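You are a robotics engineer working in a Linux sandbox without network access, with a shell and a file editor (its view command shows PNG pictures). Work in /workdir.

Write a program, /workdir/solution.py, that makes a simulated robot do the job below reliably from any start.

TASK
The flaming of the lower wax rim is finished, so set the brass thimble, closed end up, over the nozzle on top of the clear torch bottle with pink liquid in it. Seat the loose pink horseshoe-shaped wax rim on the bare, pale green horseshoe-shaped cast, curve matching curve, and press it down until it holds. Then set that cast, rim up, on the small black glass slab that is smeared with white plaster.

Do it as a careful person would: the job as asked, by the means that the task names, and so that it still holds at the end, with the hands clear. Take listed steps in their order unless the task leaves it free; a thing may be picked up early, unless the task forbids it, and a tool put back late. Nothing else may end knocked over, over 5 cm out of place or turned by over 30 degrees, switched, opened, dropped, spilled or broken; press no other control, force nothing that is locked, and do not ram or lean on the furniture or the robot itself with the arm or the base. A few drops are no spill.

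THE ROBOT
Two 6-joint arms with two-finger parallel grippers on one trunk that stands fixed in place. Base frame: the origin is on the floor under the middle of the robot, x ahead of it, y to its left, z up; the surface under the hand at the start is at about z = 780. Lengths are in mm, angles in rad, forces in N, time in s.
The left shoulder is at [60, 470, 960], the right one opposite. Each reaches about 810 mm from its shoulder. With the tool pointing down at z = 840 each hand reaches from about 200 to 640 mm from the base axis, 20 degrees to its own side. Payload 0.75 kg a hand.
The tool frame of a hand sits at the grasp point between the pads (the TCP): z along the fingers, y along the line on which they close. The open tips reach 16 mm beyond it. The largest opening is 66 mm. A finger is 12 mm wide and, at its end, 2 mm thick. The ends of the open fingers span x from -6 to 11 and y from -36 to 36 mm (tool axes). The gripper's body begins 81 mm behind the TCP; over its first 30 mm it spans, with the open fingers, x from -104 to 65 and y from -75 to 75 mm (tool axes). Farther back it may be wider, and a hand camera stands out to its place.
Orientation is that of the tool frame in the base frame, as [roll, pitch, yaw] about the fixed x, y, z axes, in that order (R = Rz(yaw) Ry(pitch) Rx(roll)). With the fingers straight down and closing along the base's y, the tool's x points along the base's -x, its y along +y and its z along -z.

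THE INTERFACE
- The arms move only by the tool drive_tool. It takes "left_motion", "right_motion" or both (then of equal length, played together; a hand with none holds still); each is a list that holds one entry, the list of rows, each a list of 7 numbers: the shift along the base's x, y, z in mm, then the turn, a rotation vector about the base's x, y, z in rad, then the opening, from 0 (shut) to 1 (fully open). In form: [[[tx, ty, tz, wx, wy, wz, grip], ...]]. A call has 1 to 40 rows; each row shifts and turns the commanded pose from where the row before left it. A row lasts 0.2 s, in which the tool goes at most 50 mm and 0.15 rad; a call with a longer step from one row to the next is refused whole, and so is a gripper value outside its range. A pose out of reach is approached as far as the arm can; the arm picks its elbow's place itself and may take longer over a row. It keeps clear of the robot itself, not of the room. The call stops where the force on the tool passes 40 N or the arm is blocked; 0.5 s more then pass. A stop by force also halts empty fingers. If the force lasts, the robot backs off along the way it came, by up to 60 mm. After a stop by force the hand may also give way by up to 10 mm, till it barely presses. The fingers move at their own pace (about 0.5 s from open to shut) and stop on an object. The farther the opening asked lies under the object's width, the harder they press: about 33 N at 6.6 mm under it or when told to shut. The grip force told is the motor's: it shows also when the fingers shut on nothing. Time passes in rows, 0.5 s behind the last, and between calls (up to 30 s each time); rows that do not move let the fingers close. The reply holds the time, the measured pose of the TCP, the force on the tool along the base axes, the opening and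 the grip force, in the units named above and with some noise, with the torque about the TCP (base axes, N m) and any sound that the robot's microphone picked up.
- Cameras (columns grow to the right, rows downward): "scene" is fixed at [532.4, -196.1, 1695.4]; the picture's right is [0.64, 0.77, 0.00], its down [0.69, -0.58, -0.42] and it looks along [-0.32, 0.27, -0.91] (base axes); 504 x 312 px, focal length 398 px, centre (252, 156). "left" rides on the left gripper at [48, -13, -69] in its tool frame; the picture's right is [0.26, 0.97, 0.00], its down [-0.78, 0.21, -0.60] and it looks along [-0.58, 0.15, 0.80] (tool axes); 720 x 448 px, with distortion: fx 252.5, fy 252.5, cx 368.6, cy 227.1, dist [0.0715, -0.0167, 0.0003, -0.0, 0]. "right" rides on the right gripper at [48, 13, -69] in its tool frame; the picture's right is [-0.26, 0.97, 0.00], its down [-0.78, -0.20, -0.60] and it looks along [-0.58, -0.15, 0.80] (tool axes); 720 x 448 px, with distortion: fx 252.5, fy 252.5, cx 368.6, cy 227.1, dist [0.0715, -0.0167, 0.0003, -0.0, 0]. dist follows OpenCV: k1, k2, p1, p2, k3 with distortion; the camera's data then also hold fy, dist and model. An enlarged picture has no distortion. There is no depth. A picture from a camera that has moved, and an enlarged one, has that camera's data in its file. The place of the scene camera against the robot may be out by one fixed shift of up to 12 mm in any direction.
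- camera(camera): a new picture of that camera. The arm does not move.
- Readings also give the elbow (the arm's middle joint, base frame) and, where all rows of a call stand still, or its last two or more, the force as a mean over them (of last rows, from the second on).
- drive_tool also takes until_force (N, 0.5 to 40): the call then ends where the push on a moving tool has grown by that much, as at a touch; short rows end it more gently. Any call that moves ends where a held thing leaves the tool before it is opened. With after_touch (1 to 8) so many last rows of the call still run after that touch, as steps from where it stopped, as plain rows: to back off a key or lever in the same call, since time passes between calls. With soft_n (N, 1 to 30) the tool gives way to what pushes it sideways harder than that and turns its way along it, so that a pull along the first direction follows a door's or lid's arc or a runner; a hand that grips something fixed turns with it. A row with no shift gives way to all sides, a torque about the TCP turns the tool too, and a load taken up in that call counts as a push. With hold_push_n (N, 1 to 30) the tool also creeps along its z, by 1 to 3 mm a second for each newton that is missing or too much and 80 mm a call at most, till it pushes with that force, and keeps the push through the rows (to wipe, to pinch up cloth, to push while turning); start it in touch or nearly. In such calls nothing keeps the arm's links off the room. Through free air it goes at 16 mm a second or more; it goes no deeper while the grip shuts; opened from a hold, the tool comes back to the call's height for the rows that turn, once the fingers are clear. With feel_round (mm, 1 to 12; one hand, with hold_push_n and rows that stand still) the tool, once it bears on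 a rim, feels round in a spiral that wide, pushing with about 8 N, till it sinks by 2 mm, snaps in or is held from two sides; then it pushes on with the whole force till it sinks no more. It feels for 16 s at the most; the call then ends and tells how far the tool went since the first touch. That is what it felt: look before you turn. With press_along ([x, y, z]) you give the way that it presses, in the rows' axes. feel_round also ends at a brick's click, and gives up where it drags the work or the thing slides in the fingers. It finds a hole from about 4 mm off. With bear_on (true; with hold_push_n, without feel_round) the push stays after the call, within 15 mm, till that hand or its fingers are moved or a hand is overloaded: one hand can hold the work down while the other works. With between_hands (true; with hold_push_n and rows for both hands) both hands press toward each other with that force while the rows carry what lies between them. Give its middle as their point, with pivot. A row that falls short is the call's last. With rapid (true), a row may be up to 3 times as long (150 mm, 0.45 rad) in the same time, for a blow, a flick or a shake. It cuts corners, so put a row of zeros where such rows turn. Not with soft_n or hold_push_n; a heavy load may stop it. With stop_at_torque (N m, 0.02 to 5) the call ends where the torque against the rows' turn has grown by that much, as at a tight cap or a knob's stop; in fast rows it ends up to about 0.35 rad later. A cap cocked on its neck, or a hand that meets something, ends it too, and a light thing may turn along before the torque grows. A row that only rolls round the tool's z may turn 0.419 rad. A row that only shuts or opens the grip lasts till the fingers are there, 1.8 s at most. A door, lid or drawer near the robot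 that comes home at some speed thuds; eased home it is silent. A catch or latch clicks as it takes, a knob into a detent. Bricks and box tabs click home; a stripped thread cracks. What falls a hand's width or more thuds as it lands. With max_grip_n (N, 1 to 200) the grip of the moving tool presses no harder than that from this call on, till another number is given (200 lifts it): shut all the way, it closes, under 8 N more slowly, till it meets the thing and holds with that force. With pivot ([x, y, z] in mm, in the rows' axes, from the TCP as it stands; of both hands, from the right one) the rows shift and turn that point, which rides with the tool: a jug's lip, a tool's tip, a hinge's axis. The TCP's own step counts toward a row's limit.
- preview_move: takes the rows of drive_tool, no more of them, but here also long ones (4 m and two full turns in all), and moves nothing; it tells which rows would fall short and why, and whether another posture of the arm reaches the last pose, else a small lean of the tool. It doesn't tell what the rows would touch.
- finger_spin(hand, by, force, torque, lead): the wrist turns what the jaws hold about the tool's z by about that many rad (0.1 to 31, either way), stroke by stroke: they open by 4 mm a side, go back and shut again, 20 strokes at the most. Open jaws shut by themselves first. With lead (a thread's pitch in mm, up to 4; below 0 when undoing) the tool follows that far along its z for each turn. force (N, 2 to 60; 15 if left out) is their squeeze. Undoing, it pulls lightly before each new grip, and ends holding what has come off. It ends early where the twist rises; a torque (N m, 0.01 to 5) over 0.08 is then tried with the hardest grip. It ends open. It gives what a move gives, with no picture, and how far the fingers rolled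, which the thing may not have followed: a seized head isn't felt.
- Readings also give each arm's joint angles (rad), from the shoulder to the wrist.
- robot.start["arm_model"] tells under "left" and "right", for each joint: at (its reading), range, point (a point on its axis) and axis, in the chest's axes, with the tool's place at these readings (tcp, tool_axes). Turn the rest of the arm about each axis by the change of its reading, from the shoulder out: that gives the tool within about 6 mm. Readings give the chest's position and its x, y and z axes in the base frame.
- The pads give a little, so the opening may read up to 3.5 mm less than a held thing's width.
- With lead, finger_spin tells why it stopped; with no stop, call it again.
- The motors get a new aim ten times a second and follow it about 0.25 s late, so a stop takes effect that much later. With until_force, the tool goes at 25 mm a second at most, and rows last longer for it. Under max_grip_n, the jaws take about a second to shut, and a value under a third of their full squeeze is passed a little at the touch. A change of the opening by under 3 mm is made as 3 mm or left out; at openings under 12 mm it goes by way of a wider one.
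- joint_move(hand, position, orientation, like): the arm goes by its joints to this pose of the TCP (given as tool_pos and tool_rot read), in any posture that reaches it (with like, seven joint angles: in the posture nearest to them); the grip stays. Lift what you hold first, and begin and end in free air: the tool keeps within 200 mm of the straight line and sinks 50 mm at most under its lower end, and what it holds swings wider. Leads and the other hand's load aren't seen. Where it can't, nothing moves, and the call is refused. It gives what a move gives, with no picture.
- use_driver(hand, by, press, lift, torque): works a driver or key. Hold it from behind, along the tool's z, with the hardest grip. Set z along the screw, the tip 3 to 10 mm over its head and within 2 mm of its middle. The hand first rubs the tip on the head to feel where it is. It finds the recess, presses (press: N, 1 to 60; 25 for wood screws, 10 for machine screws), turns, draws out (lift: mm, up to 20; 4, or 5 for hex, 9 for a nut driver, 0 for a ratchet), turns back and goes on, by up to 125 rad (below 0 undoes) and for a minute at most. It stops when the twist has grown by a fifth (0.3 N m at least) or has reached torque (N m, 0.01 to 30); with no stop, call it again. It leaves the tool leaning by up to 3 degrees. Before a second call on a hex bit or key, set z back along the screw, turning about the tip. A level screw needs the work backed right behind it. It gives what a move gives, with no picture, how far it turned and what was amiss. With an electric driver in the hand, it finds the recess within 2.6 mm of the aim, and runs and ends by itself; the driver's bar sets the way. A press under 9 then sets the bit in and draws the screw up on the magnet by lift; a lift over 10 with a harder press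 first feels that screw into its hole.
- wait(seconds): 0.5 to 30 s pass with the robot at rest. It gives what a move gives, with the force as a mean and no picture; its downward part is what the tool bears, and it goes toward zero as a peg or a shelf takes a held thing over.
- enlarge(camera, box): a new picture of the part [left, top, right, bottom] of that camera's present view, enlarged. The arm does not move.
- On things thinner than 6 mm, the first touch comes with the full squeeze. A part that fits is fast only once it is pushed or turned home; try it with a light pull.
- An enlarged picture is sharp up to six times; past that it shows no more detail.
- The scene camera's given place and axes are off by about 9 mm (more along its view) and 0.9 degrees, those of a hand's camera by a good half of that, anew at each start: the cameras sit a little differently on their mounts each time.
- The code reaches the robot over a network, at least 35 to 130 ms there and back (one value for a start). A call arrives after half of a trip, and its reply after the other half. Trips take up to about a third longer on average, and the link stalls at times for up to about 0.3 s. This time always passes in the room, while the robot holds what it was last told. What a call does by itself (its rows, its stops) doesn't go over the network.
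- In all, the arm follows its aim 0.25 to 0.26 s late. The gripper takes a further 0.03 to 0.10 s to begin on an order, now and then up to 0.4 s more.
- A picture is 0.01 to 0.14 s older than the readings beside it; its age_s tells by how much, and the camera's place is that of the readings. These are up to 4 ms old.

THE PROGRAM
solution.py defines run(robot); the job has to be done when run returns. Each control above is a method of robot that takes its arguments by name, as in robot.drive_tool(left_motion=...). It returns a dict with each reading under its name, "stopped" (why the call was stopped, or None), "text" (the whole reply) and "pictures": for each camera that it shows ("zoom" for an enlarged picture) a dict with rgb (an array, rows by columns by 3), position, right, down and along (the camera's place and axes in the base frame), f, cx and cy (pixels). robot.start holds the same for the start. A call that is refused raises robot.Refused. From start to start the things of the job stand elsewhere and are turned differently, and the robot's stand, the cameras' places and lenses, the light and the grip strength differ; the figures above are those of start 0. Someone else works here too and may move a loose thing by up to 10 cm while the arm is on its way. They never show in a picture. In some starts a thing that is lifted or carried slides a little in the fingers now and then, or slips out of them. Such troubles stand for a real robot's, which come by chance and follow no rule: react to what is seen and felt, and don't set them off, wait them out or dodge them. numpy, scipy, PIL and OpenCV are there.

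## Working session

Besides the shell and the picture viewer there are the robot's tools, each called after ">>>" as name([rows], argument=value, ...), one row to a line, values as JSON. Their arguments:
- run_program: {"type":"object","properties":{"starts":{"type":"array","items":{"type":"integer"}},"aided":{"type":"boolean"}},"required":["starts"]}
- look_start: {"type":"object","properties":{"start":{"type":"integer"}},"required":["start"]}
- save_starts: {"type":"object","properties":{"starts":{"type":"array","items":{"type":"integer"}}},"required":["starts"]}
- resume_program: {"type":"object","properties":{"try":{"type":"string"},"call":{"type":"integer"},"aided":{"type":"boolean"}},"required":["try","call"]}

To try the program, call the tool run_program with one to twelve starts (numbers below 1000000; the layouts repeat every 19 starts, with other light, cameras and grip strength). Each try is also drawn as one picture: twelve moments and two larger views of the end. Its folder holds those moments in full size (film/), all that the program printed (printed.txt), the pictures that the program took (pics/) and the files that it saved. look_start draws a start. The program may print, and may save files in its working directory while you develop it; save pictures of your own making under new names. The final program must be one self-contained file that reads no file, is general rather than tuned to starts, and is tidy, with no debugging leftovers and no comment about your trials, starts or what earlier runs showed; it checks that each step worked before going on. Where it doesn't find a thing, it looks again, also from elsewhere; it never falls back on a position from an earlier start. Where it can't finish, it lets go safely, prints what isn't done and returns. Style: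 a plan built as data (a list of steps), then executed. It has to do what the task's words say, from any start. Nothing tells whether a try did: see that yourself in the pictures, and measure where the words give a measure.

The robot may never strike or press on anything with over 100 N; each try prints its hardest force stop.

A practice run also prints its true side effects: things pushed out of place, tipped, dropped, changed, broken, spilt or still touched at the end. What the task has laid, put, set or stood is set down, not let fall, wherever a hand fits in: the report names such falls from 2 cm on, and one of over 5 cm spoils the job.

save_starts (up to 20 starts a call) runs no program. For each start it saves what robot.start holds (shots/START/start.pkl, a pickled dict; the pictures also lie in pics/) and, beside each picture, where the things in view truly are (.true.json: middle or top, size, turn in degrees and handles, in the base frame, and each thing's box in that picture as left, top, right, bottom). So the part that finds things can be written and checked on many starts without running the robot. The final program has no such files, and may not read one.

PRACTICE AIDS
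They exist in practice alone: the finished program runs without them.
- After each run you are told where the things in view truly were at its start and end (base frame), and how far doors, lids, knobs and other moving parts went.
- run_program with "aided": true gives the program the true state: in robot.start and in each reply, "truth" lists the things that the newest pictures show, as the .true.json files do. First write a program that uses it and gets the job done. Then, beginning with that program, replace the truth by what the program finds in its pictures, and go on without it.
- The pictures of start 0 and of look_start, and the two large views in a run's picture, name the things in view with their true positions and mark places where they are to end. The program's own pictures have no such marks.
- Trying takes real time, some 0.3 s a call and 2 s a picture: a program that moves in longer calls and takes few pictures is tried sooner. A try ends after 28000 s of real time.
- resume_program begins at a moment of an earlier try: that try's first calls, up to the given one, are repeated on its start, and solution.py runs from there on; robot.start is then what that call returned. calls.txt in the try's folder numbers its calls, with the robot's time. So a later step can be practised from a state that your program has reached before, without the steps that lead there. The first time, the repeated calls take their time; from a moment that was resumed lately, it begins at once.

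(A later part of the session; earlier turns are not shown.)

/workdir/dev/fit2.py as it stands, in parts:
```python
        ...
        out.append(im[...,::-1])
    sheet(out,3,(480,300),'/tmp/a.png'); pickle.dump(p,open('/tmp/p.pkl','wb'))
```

>>> run_program(starts=[324,325,326,327,328,329,330,331,332,333,334,335])

```text
start 324: the program ran to its end; ended at 120 s after 83 calls; force stops 0; side effects: none; picture: runs/054_start324/film.png
truly, at the start (base frame, mm): tall snuffing thimble middle [406.0, -63.0, 797.0], turned 179.0 degrees; torch head middle [523.0, 46.0, 916.0], turned 26.0 degrees; lower jaw cast middle [321.0, 214.0, 791.0], turned 102.0 degrees; mixing slab middle [527.0, 168.0, 782.0], turned -154.0 degrees; lower wax rim middle [394.0, 70.0, 790.0], turned -90.0 degrees; alcohol torch middle [523.0, 46.0, 843.0], turned 26.0 degrees; plaster lump middle [507.0, 130.0, 789.0], turned -151.0 degrees; hot rim plate middle [620.0, -84.0, 789.0], turned -87.0 degrees
truly, at the end (base frame, mm): tall snuffing thimble middle [524.0, 46.0, 926.0], turned 175.0 degrees; torch head middle [523.0, 46.0, 916.0], turned 26.0 degrees; lower jaw cast middle [555.0, 178.0, 796.0], turned 56.0 degrees; mixing slab middle [527.0, 168.0, 782.0], turned -154.0 degrees; plaster lump middle [507.0, 130.0, 789.0], turned -151.0 degrees; lower wax rim middle [559.0, 175.0, 809.0], turned 55.0 degrees
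truly, parts that move: top drawer slides from 0 (shut) to 320 (open) mm: 0 at the start, 0 to 0 on the way, 0 at the end; curing box door turns from 0 (shut) to 115 (open) degrees: 0 at the start, 0 to 0 on the way, 0 at the end; tooth box lid turns from 0 (shut) to 170 (open) degrees: -0 at the start, -0 to -0 on the way, -0 at the end; tooth box lid turns from 0 (shut) to 170 (open) degrees: -0 at the start, -0 to -0 on the way, -0 at the end; tooth box lid turns from 0 (shut) to 170 (open) degrees: -0 at the start, -0 to -0 on the way, -0 at the end; tooth box lid turns from 0 (shut) to 170 (open) degrees: -0 at the start, -0 to -0 on the way, -0 at the end; tooth box lid turns from 0 (shut) to 170 (open) degrees: -0 at the start, -0 to -0 on the way, -0 at the end; pliers handle turns from 0 (shut) to -22 (open) degrees: 0 at the start, 0 to 0 on the way, 0 at the end

start 325: the program ran to its end; ended at 110 s after 83 calls; force stops 0; side effects: none; picture: runs/054_start325/film.png
truly, at the start (base frame, mm): tall snuffing thimble middle [437.0, 7.0, 797.0], turned 104.0 degrees; torch head middle [351.0, -140.0, 916.0], turned 95.0 degrees; lower jaw cast middle [334.0, 252.0, 791.0], turned 36.0 degrees; mixing slab middle [468.0, 109.0, 782.0], turned 80.0 degrees; alcohol torch middle [351.0, -140.0, 843.0], turned 95.0 degrees; plaster lump middle [449.0, 147.0, 789.0], turned 83.0 degrees; lower wax rim middle [344.0, 20.0, 790.0], turned -90.0 degrees; wax spatula middle [684.0, 280.0, 790.0], turned -130.0 degrees; wax stick middle [679.0, 243.0, 785.0], turned -117.0 degrees; cream note middle [737.0, 470.0, 1015.0], its own corners [[740.0, 502.0, 981.0], [736.0, 444.0, 971.0], [737.0, 436.0, 1051.0], [737.0, 497.0, 1053.0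]], 9% lying open; wax stick middle [694.0, 239.0, 786.0], turned -120.0 degrees; spirit lamp middle [703.0, 364.0, 802.0], turned -90.0 degrees; brass filler cap middle [726.0, 341.0, 806.0], turned -90.0 degrees; hot rim plate middle [570.0, -134.0, 789.0], turned -87.0 degrees; kitchen timer middle [785.0, 85.0, 1065.0], turned -90.0 degrees; pliers handle middle [732.0, 249.0, 784.0], turned to 0.0 degrees (shut 0.0, open -22.0)
truly, at the end (base frame, mm): tall snuffing thimble middle [350.0, -141.0, 926.0], turned 91.0 degrees; torch head middle [351.0, -140.0, 916.0], turned 95.0 degrees; lower jaw cast middle [476.0, 77.0, 796.0], turned 50.0 degrees; mixing slab middle [468.0, 109.0, 782.0], turned 80.0 degrees; alcohol torch middle [351.0, -140.0, 843.0], turned 95.0 degrees; plaster lump middle [449.0, 147.0, 789.0], turned 83.0 degrees; sponge middle [555.0, -350.0, 796.0]; lower wax rim middle [480.0, 73.0, 809.0], turned 50.0 degrees
truly, parts that move: pliers handle turns from 0 (shut) to -22 (open) degrees: 0 at the start, 0 to 0 on the way, 0 at the end; tooth box lid turns from 0 (shut) to 170 (open) degrees: -0 at the start, -0 to -0 on the way, -0 at the end; curing box door turns from 0 (shut) to 115 (open) degrees: 0 at the start, 0 to 0 on the way, 0 at the end

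start 326: the program ran to its end; ended at 159 s after 100 calls; force stops 0; side effects: none; picture: runs/054_start326/film.png
truly, at the start (base frame, mm): tall snuffing thimble middle [314.0, -157.0, 797.0], turned -54.0 degrees; torch head middle [441.0, -11.0, 916.0], turned 86.0 degrees; lower jaw cast middle [347.0, 173.0, 791.0], turned -15.0 degrees; mixing slab middle [490.0, 117.0, 782.0], turned -38.0 degrees; alcohol torch middle [441.0, -11.0, 843.0], turned 86.0 degrees; lower wax rim middle [344.0, 20.0, 790.0], turned -90.0 degrees; plaster lump middle [532.0, 115.0, 789.0], turned -35.0 degrees; hot rim plate middle [570.0, -134.0, 789.0], turned -87.0 degrees
truly, at the end (base frame, mm): tall snuffing thimble middle [441.0, -11.0, 926.0], turned 46.0 degrees; torch head middle [441.0, -11.0, 916.0], turned 86.0 degrees; lower jaw cast middle [470.0, 123.0, 796.0], turned 52.0 degrees; mixing slab middle [490.0, 117.0, 782.0], turned -38.0 degrees; lower wax rim middle [474.0, 120.0, 809.0], turned 52.0 degrees; sponge middle [555.0, -350.0, 796.0]; alcohol torch middle [441.0, -11.0, 843.0], turned 86.0 degrees
truly, parts that move: tooth box lid turns from 0 (shut) to 170 (open) degrees: -0 at the start, -0 to -0 on the way, -0 at the end; tooth box lid turns from 0 (shut) to 170 (open) degrees: -0 at the start, -0 to -0 on the way, -0 at the end; tooth box lid turns from 0 (shut) to 170 (open) degrees: -0 at the start, -0 to -0 on the way, -0 at the end; tooth box lid turns from 0 (shut) to 170 (open) degrees: -0 at the start, -0 to -0 on the way, -0 at the end; dial turns from 0 (shut) to 355 (open) degrees: 0 at the start, 0 to 0 on the way, 0 at the end; tooth box lid turns from 0 (shut) to 170 (open) degrees: -0 at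 the start, -0 to -0 on the way, -0 at the end; pliers handle turns from 0 (shut) to -22 (open) degrees: 0 at the start, 0 to 0 on the way, 0 at the end

start 327: the program ran to its end; ended at 121 s after 85 calls; force stops 0; side effects: none; picture: runs/054_start327/film.png
truly, at the start (base frame, mm): tall snuffing thimble middle [381.0, -140.0, 797.0], turned 137.0 degrees; torch head middle [442.0, -58.0, 916.0], turned 113.0 degrees; lower jaw cast middle [359.0, 186.0, 791.0], turned -112.0 degrees; mixing slab middle [509.0, 83.0, 782.0], turned 101.0 degrees; alcohol torch middle [442.0, -58.0, 843.0], turned 113.0 degrees; lower wax rim middle [344.0, 20.0, 790.0], turned -90.0 degrees; plaster lump middle [478.0, 112.0, 789.0], turned 104.0 degrees; hot rim plate middle [570.0, -134.0, 789.0], turned -87.0 degrees
truly, at the end (base frame, mm): tall snuffing thimble middle [440.0, -58.0, 926.0], turned 91.0 degrees; torch head middle [442.0, -58.0, 916.0], turned 113.0 degrees; lower jaw cast middle [524.0, 63.0, 796.0], turned 41.0 degrees; mixing slab middle [509.0, 83.0, 782.0], turned 101.0 degrees; alcohol torch middle [442.0, -58.0, 843.0], turned 113.0 degrees; sponge middle [555.0, -350.0, 796.0]; plaster lump middle [478.0, 112.0, 789.0], turned 104.0 degrees
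truly, parts that move: curing box door turns from 0 (shut) to 115 (open) degrees: 0 at the start, 0 to 0 on the way, 0 at the end; start button slides from 0 (shut) to 3 (open) mm: -0 at the start, -0 to -0 on the way, -0 at the end; kitchen scale tare button slides from 0 (shut) to 2 (open) mm: -0 at the start, -0 to -0 on the way, -0 at the end; tooth box lid turns from 0 (shut) to 170 (open) degrees: -0 at the start, -0 to -0 on the way, -0 at the end; tooth box lid turns from 0 (shut) to 170 (open) degrees: -0 at the start, -0 to -0 on the way, -0 at the end; tooth box lid turns from 0 (shut) to 170 (open) degrees: -0 at the start, -0 to -0 on the way, -0 at the end; pliers handle turns from 0 (shut) to -22 (open) degrees: 0 at the start, 0 to 0 on the way, 0 at the end; tooth box lid turns from 0 (shut) to 170 (open) degrees: -0 at the start, -0 to -0 on the way, -0 at the end

start 328: the program ran to its end; ended at 111 s after 79 calls; force stops 0; side effects: none; picture: runs/054_start328/film.png
truly, at the start (base frame, mm): tall snuffing thimble middle [251.0, -69.0, 797.0], turned -23.0 degrees; torch head middle [466.0, -72.0, 916.0], turned -44.0 degrees; lower jaw cast middle [287.0, 270.0, 791.0], turned -82.0 degrees; mixing slab middle [474.0, 124.0, 782.0], turned 29.0 degrees; alcohol torch middle [466.0, -72.0, 843.0], turned -44.0 degrees; lower wax rim middle [344.0, 70.0, 790.0], turned -90.0 degrees; plaster lump middle [492.0, 163.0, 789.0], turned 32.0 degrees; hot rim plate middle [570.0, -84.0, 789.0], turned -87.0 degrees; wax stick middle [679.0, 293.0, 785.0], turned -117.0 degrees; wax spatula middle [684.0, 330.0, 790.0], turned -130.0 degrees; cream note middle [737.0, 520.0, 1015.0], its own corners [[740.0, 552.0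, 981.0], [736.0, 494.0, 971.0], [737.0, 486.0, 1051.0], [737.0, 547.0, 1053.0]], 9% lying open; bare stone cast middle [801.0, 375.0, 1059.0], turned -80.0 degrees; wax stick middle [694.0, 289.0, 786.0], turned -120.0 degrees; kitchen timer middle [785.0, 135.0, 1065.0], turned -90.0 degrees; sponge middle [555.0, -300.0, 796.0]
truly, at the end (base frame, mm): tall snuffing thimble middle [464.0, -74.0, 926.0], turned -128.0 degrees; torch head middle [466.0, -72.0, 916.0], turned -44.0 degrees; lower jaw cast middle [450.0, 110.0, 796.0], turned -121.0 degrees; mixing slab middle [474.0, 124.0, 782.0], turned 29.0 degrees; lower wax rim middle [445.0, 113.0, 809.0], turned -120.0 degrees; plaster lump middle [492.0, 163.0, 789.0], turned 32.0 degrees; alcohol torch middle [466.0, -72.0, 843.0], turned -44.0 degrees; sponge middle [555.0, -300.0, 796.0]
truly, parts that move: curing box door turns from 0 (shut) to 115 (open) degrees: 0 at the start, 0 to 0 on the way, 0 at the end; start button slides from 0 (shut) to 3 (open) mm: -0 at the start, -0 to -0 on the way, -0 at the end; tooth box lid turns from 0 (shut) to 170 (open) degrees: -0 at the start, -0 to -0 on the way, -0 at the end; tooth box lid turns from 0 (shut) to 170 (open) degrees: -0 at the start, -0 to -0 on the way, -0 at the end; tooth box lid turns from 0 (shut) to 170 (open) degrees: -0 at the start, -0 to -0 on the way, -0 at the end; tooth box lid turns from 0 (shut) to 170 (open) degrees: -0 at the start, -0 to -0 on the way, -0 at the end; pliers handle turns from 0 (shut) to -22 (open) degrees: 0 at the start, 0 to 0 on the way, 0 at the end

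start 329: the program ran to its end; ended at 123 s after 93 calls; force stops 0; side effects: none; picture: runs/054_start329/film.png
truly, at the start (base frame, mm): tall snuffing thimble middle [279.0, 17.0, 797.0], turned -81.0 degrees; torch head middle [480.0, -85.0, 916.0], turned -172.0 degrees; lower jaw cast middle [362.0, 164.0, 791.0], turned 142.0 degrees; mixing slab middle [505.0, 125.0, 782.0], turned 33.0 degrees; lower wax rim middle [344.0, 20.0, 790.0], turned -90.0 degrees; alcohol torch middle [480.0, -85.0, 843.0], turned -172.0 degrees; plaster lump middle [520.0, 164.0, 789.0], turned 36.0 degrees; hot rim plate middle [570.0, -134.0, 789.0], turned -87.0 degrees
truly, at the end (base frame, mm): tall snuffing thimble middle [480.0, -84.0, 926.0], turned 144.0 degrees; torch head middle [480.0, -85.0, 916.0], turned -172.0 degrees; lower jaw cast middle [481.0, 111.0, 796.0], turned -118.0 degrees; mixing slab middle [505.0, 125.0, 782.0], turned 33.0 degrees; lower wax rim middle [476.0, 113.0, 809.0], turned -117.0 degrees; sponge middle [555.0, -350.0, 796.0]; alcohol torch middle [480.0, -85.0, 843.0], turned -172.0 degrees; plaster lump middle [520.0, 164.0, 789.0], turned 36.0 degrees
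truly, parts that move: curing box door turns from 0 (shut) to 115 (open) degrees: 0 at the start, 0 to 0 on the way, 0 at the end; tooth box lid turns from 0 (shut) to 170 (open) degrees: -0 at the start, -0 to -0 on the way, -0 at the end; tooth box lid turns from 0 (shut) to 170 (open) degrees: -0 at the start, -0 to -0 on the way, -0 at the end; tooth box lid turns from 0 (shut) to 170 (open) degrees: -0 at the start, -0 to -0 on the way, -0 at the end; tooth box lid turns from 0 (shut) to 170 (open) degrees: -0 at the start, -0 to -0 on the way, -0 at the end; pliers handle turns from 0 (shut) to -22 (open) degrees: 0 at the start, 0 to 0 on the way, 0 at the end

start 330: the program ran to its end; ended at 166 s after 126 calls; force stops 0; side effects: none; picture: runs/054_start330/film.png
truly, at the start (base frame, mm): tall snuffing thimble middle [319.0, -154.0, 797.0], turned -77.0 degrees; torch head middle [406.0, -32.0, 916.0], turned -10.0 degrees; lower jaw cast middle [404.0, 286.0, 791.0], turned 50.0 degrees; mixing slab middle [518.0, 140.0, 782.0], turned 68.0 degrees; alcohol torch middle [406.0, -32.0, 843.0], turned -10.0 degrees; lower wax rim middle [394.0, 70.0, 790.0], turned -90.0 degrees; plaster lump middle [507.0, 181.0, 789.0], turned 71.0 degrees; hot rim plate middle [620.0, -84.0, 789.0], turned -87.0 degrees
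truly, at the end (base frame, mm): tall snuffing thimble middle [406.0, -32.0, 926.0], turned -123.0 degrees; torch head middle [406.0, -32.0, 916.0], turned -10.0 degrees; lower jaw cast middle [521.0, 107.0, 796.0], turned 38.0 degrees; mixing slab middle [518.0, 140.0, 782.0], turned 68.0 degrees; plaster lump middle [508.0, 181.0, 789.0], turned 71.0 degrees; alcohol torch middle [406.0, -32.0, 843.0], turned -10.0 degrees; lower wax rim middle [525.0, 103.0, 809.0], turned 39.0 degrees
truly, parts that move: curing box door turns from 0 (shut) to 115 (open) degrees: 0 at the start, 0 to 0 on the way, 0 at the end; tooth box lid turns from 0 (shut) to 170 (open) degrees: -0 at the start, -0 to -0 on the way, -0 at the end; pliers handle turns from 0 (shut) to -22 (open) degrees: 0 at the start, 0 to 0 on the way, 0 at the end; tooth box lid turns from 0 (shut) to 170 (open) degrees: -0 at the start, -0 to -0 on the way, -0 at the end; tooth box lid turns from 0 (shut) to 170 (open) degrees: -0 at the start, -0 to -0 on the way, -0 at the end

start 331: the program ran to its end; ended at 129 s after 94 calls; force stops 0; side effects: none; picture: runs/054_start331/film.png
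truly, at the start (base frame, mm): tall snuffing thimble middle [340.0, -263.0, 797.0], turned 153.0 degrees; torch head middle [406.0, -211.0, 916.0], turned 79.0 degrees; lower jaw cast middle [302.0, 124.0, 791.0], turned 140.0 degrees; mixing slab middle [496.0, 133.0, 782.0], turned -96.0 degrees; alcohol torch middle [406.0, -211.0, 843.0], turned 79.0 degrees; lower wax rim middle [344.0, -30.0, 790.0], turned -90.0 degrees; hot rim plate middle [570.0, -184.0, 789.0], turned -87.0 degrees; plaster lump middle [518.0, 96.0, 789.0], turned -93.0 degrees; sponge middle [555.0, -400.0, 796.0]
truly, at the end (base frame, mm): tall snuffing thimble middle [405.0, -210.0, 926.0], turned 166.0 degrees; torch head middle [406.0, -211.0, 916.0], turned 78.0 degrees; lower jaw cast middle [488.0, 163.0, 796.0], turned -126.0 degrees; mixing slab middle [496.0, 133.0, 782.0], turned -96.0 degrees; alcohol torch middle [406.0, -211.0, 843.0], turned 78.0 degrees; lower wax rim middle [484.0, 166.0, 809.0], turned -125.0 degrees; sponge middle [555.0, -400.0, 796.0]
truly, parts that move: curing box door turns from 0 (shut) to 115 (open) degrees: 0 at the start, 0 to 0 on the way, 0 at the end; start button slides from 0 (shut) to 3 (open) mm: -0 at the start, -0 to -0 on the way, -0 at the end; tooth box lid turns from 0 (shut) to 170 (open) degrees: -0 at the start, -0 to -0 on the way, -0 at the end; pliers handle turns from 0 (shut) to -22 (open) degrees: 0 at the start, 0 to 0 on the way, 0 at the end
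the thimble is not where it was

start 332: the program ran to its end; ended at 126 s after 94 calls; force stops 0; side effects: none; picture: runs/054_start332/film.png
truly, at the start (base frame, mm): tall snuffing thimble middle [275.0, -106.0, 797.0], turned -95.0 degrees; torch head middle [426.0, -127.0, 916.0], turned -97.0 degrees; lower jaw cast middle [336.0, 253.0, 791.0], turned -27.0 degrees; mixing slab middle [482.0, 77.0, 782.0], turned 146.0 degrees; alcohol torch middle [426.0, -127.0, 843.0], turned -97.0 degrees; lower wax rim middle [344.0, 20.0, 790.0], turned -90.0 degrees; plaster lump middle [440.0, 75.0, 789.0], turned 149.0 degrees; hot rim plate middle [570.0, -134.0, 789.0], turned -87.0 degrees
truly, at the end (base frame, mm): tall snuffing thimble middle [426.0, -127.0, 926.0], turned -112.0 degrees; torch head middle [426.0, -127.0, 916.0], turned -96.0 degrees; lower jaw cast middle [511.0, 73.0, 796.0], turned 71.0 degrees; mixing slab middle [482.0, 77.0, 782.0], turned 146.0 degrees; alcohol torch middle [426.0, -127.0, 843.0], turned -96.0 degrees; sponge middle [555.0, -350.0, 796.0]; plaster lump middle [440.0, 75.0, 789.0], turned 149.0 degrees
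truly, parts that move: curing box door turns from 0 (shut) to 115 (open) degrees: 0 at the start, 0 to 0 on the way, 0 at the end; start button slides from 0 (shut) to 3 (open) mm: -0 at the start, -0 to -0 on the way, -0 at the end; tooth box lid turns from 0 (shut) to 170 (open) degrees: -0 at the start, -0 to -0 on the way, -0 at the end; tooth box lid turns from 0 (shut) to 170 (open) degrees: -0 at the start, -0 to -0 on the way, -0 at the end; tooth box lid turns from 0 (shut) to 170 (open) degrees: -0 at the start, -0 to -0 on the way, -0 at the end; pliers handle turns from 0 (shut) to -22 (open) degrees: 0 at the start, 0 to 0 on the way, 0 at the end
the thimble is not where it was

start 333: the program ran to its end; ended at 123 s after 92 calls; force stops 0; side effects: none; picture: runs/054_start333/film.png
truly, at the start (base frame, mm): tall snuffing thimble middle [372.0, -84.0, 797.0], turned 132.0 degrees; torch head middle [401.0, -193.0, 916.0], turned 62.0 degrees; lower jaw cast middle [318.0, 251.0, 791.0], turned -13.0 degrees; mixing slab middle [469.0, 158.0, 782.0], turned 137.0 degrees; lower wax rim middle [344.0, 20.0, 790.0], turned -90.0 degrees; alcohol torch middle [401.0, -193.0, 843.0], turned 62.0 degrees; plaster lump middle [427.0, 163.0, 789.0], turned 140.0 degrees; hot rim plate middle [570.0, -134.0, 789.0], turned -87.0 degrees
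truly, at the end (base frame, mm): tall snuffing thimble middle [400.0, -194.0, 926.0], turned -177.0 degrees; torch head middle [401.0, -193.0, 916.0], turned 62.0 degrees; lower jaw cast middle [497.0, 150.0, 796.0], turned 62.0 degrees; mixing slab middle [469.0, 158.0, 782.0], turned 137.0 degrees; alcohol torch middle [401.0, -193.0, 843.0], turned 62.0 degrees; plaster lump middle [427.0, 163.0, 789.0], turned 140.0 degrees; lower wax rim middle [501.0, 148.0, 809.0], turned 62.0 degrees; sponge middle [555.0, -350.0, 796.0]
truly, parts that move: tooth box lid turns from 0 (shut) to 170 (open) degrees: -0 at the start, -0 to -0 on the way, -0 at the end; curing box door turns from 0 (shut) to 115 (open) degrees: 0 at the start, 0 to 0 on the way, 0 at the end; tooth box lid turns from 0 (shut) to 170 (open) degrees: -0 at the start, -0 to -0 on the way, -0 at the end; tooth box lid turns from 0 (shut) to 170 (open) degrees: -0 at the start, -0 to -0 on the way, -0 at the end; start button slides from 0 (shut) to 3 (open) mm: -0 at the start, -0 to -0 on the way, -0 at the end; kitchen scale tare button slides from 0 (shut) to 2 (open) mm: -0 at the start, -0 to -0 on the way, -0 at the end; pliers handle turns from 0 (shut) to -22 (open) degrees: 0 at the start, 0 to 0 on the way, 0 at the end; tooth box lid turns from 0 (shut) to 170 (open) degrees: -0 at the start, -0 to -0 on the way, -0 at the end

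start 334: the program ran to its end; ended at 115 s after 86 calls; force stops 0; side effects: none; picture: runs/054_start334/film.png
truly, at the start (base frame, mm): tall snuffing thimble middle [340.0, -172.0, 797.0], turned 47.0 degrees; torch head middle [427.0, -108.0, 916.0], turned -47.0 degrees; lower jaw cast middle [421.0, 217.0, 791.0], turned 177.0 degrees; mixing slab middle [484.0, 62.0, 782.0], turned -120.0 degrees; alcohol torch middle [427.0, -108.0, 843.0], turned -47.0 degrees; lower wax rim middle [344.0, 20.0, 790.0], turned -90.0 degrees; plaster lump middle [489.0, 20.0, 789.0], turned -117.0 degrees; hot rim plate middle [570.0, -134.0, 789.0], turned -87.0 degrees
truly, at the end (base frame, mm): tall snuffing thimble middle [427.0, -107.0, 926.0], turned 22.0 degrees; torch head middle [427.0, -108.0, 916.0], turned -47.0 degrees; lower jaw cast middle [487.0, 94.0, 796.0], turned -150.0 degrees; mixing slab middle [484.0, 62.0, 782.0], turned -120.0 degrees; alcohol torch middle [427.0, -108.0, 843.0], turned -47.0 degrees; sponge middle [555.0, -350.0, 796.0]; lower wax rim middle [484.0, 99.0, 809.0], turned -150.0 degrees
truly, parts that move: curing box door turns from 0 (shut) to 115 (open) degrees: 0 at the start, 0 to 0 on the way, 0 at the end; start button slides from 0 (shut) to 3 (open) mm: -0 at the start, -0 to -0 on the way, -0 at the end; tooth box lid turns from 0 (shut) to 170 (open) degrees: -0 at the start, -0 to -0 on the way, -0 at the end; tooth box lid turns from 0 (shut) to 170 (open) degrees: -0 at the start, -0 to -0 on the way, -0 at the end; tooth box lid turns from 0 (shut) to 170 (open) degrees: -0 at the start, -0 to -0 on the way, -0 at the end; tooth box lid turns from 0 (shut) to 170 (open) degrees: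 -0 at the start, -0 to -0 on the way, -0 at the end; tooth box lid turns from 0 (shut) to 170 (open) degrees: -0 at the start, -0 to -0 on the way, -0 at the end; pliers handle turns from 0 (shut) to -22 (open) degrees: 0 at the start, 0 to 0 on the way, 0 at the end

start 335: the program ran to its end; ended at 166 s after 123 calls; force stops 0; side effects: none; picture: runs/054_start335/film.png
truly, at the start (base frame, mm): tall snuffing thimble middle [260.0, -71.0, 797.0], turned 81.0 degrees; torch head middle [392.0, -57.0, 916.0], turned 95.0 degrees; lower jaw cast middle [443.0, 250.0, 791.0], turned 152.0 degrees; mixing slab middle [463.0, 56.0, 782.0], turned -5.0 degrees; alcohol torch middle [392.0, -57.0, 843.0], turned 95.0 degrees; lower wax rim middle [344.0, 20.0, 790.0], turned -90.0 degrees; plaster lump middle [499.0, 78.0, 789.0], turned -2.0 degrees; hot rim plate middle [570.0, -134.0, 789.0], turned -87.0 degrees; wax stick middle [679.0, 243.0, 785.0], turned -117.0 degrees; wax spatula middle [684.0, 280.0, 790.0], turned -130.0 degrees; wax stick middle [694.0, 239.0, 786.0], turned -120.0 degrees; kitchen timer middle [785.0, 85.0, 1065.0], turned -90.0 degrees; dial middle [785.0, 85.0, 1096.0], turned to 0.0 degrees (shut 0.0, open 355.0)
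truly, at the end (base frame, mm): tall snuffing thimble middle [392.0, -57.0, 926.0], turned -20.0 degrees; torch head middle [392.0, -57.0, 916.0], turned 95.0 degrees; lower jaw cast middle [433.0, 60.0, 796.0], turned -155.0 degrees; mixing slab middle [463.0, 56.0, 782.0], turned -5.0 degrees; alcohol torch middle [392.0, -57.0, 843.0], turned 95.0 degrees; lower wax rim middle [431.0, 64.0, 809.0], turned -155.0 degrees; sponge middle [555.0, -350.0, 796.0]
truly, parts that move: dial turns from 0 (shut) to 355 (open) degrees: 0 at the start, 0 to 0 on the way, 0 at the end; top drawer slides from 0 (shut) to 320 (open) mm: 0 at the start, 0 to 0 on the way, 0 at the end; tooth box lid turns from 0 (shut) to 170 (open) degrees: -0 at the start, -0 to -0 on the way, -0 at the end; curing box door turns from 0 (shut) to 115 (open) degrees: 0 at the start, 0 to 0 on the way, 0 at the end; tooth box lid turns from 0 (shut) to 170 (open) degrees: -0 at the start, -0 to -0 on the way, -0 at the end; tooth box lid turns from 0 (shut) to 170 (open) degrees: -0 at the start, -0 to -0 on the way, -0 at the end; tooth box lid turns from 0 (shut) to 170 (open) degrees: -0 at the start, -0 to -0 on the way, -0 at the end; tooth box lid turns from 0 (shut) to 170 (open) degrees: -0 at the start, -0 to -0 on the way, -0 at the end
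the left hand has lost its hold
```

```bash
cd /workdir && cat > dev/ends.py <<'E'
import cv2,numpy as np,sys,glob
ims=[]
for d in sorted(glob.glob(f'/workdir/runs/{sys.argv[1]}_*')):
    i=cv2.imread(sorted(glob.glob(d+'/pics/*.png'))[-1]); s=min(340/i.shape[1],260/i.shape[0]); i=cv2.resize(i,None,fx=s,fy=s,interpolation=cv2.INTER_AREA)
    o=np.zeros((260,340,3),'u1'); o[:i.shape[0],:i.shape[1]]=i; cv2.putText(o,d.split('start')[1],(5,22),0,0.7,(0,255,255),2); ims.append(o)
while len(ims)%4: ims.append(ims[0]*0)
cv2.imwrite('/tmp/a.png',np.vstack([np.hstack(ims[k:k+4]) for k in range(0,len(ims),4)]))
E
python3 dev/ends.py 054; head -c 1500 runs/054_start335/calls.txt
```

```text
1 1.2 s enlarge
2 1.8 s enlarge
3 4.4 s enlarge
4 6.9 s enlarge
5 17.1 s enlarge
6 20.4 s drive_tool
7 27.4 s drive_tool
8 27.5 s enlarge
9 29.0 s drive_tool
10 29.1 s enlarge
11 30.5 s drive_tool
12 30.6 s enlarge
13 32.1 s drive_tool
14 33.3 s drive_tool
15 33.4 s enlarge
16 40.7 s drive_tool
17 40.8 s enlarge
18 41.7 s drive_tool
19 41.9 s enlarge
20 42.8 s drive_tool
21 42.9 s enlarge
22 44.1 s drive_tool
23 44.2 s enlarge
24 46.1 s drive_tool
25 47.1 s drive_tool
26 47.2 s enlarge
27 48.8 s drive_tool
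28 50.6 s drive_tool
29 50.7 s enlarge
30 55.1 s drive_tool
31 60.7 s drive_tool
32 60.8 s enlarge
33 62.3 s drive_tool
34 63.8 s drive_tool
35 63.9 s enlarge
36 65.3 s drive_tool
37 65.4 s enlarge
38 66.9 s drive_tool
39 68.3 s drive_tool
40 70.0 s drive_tool
41 70.1 s enlarge
42 77.2 s drive_tool
43 77.3 s enlarge
44 78.4 s drive_tool
45 78.5 s enlarge
46 80.4 s drive_tool
47 81.4 s drive_tool
48 81.5 s enlarge
49 83.1 s drive_tool
50 84.9 s drive_tool
51 85.0 s enlarge
52 89.7 s drive_tool
53 89.8 s enlarge
54 91.3 s drive_tool
55 93.0 s drive_tool
56 93.0 s enlarge
57 94.6 s drive_tool
58 94.7 s enlarge
59 96.2 s drive_tool
60 97.4 s drive_tool
61 97.5 s enlarge
62 101.5 s drive_tool
63 101.6 s enlarge
64 103.8 s drive_tool
65 103.9 s enlarge
66 105.1 s drive_tool
67 105.2 s enlarge
68 106.7 s drive_tool
69 107.6 s drive_tool
70 107.8 s enlarge
71 109.6 s drive_tool
72 109.7 s enlarge
73 110.9 s drive_tool
74 111.0 s enlarge
75 112.7 s drive_tool
76 113.7 s drive_tool
7
```

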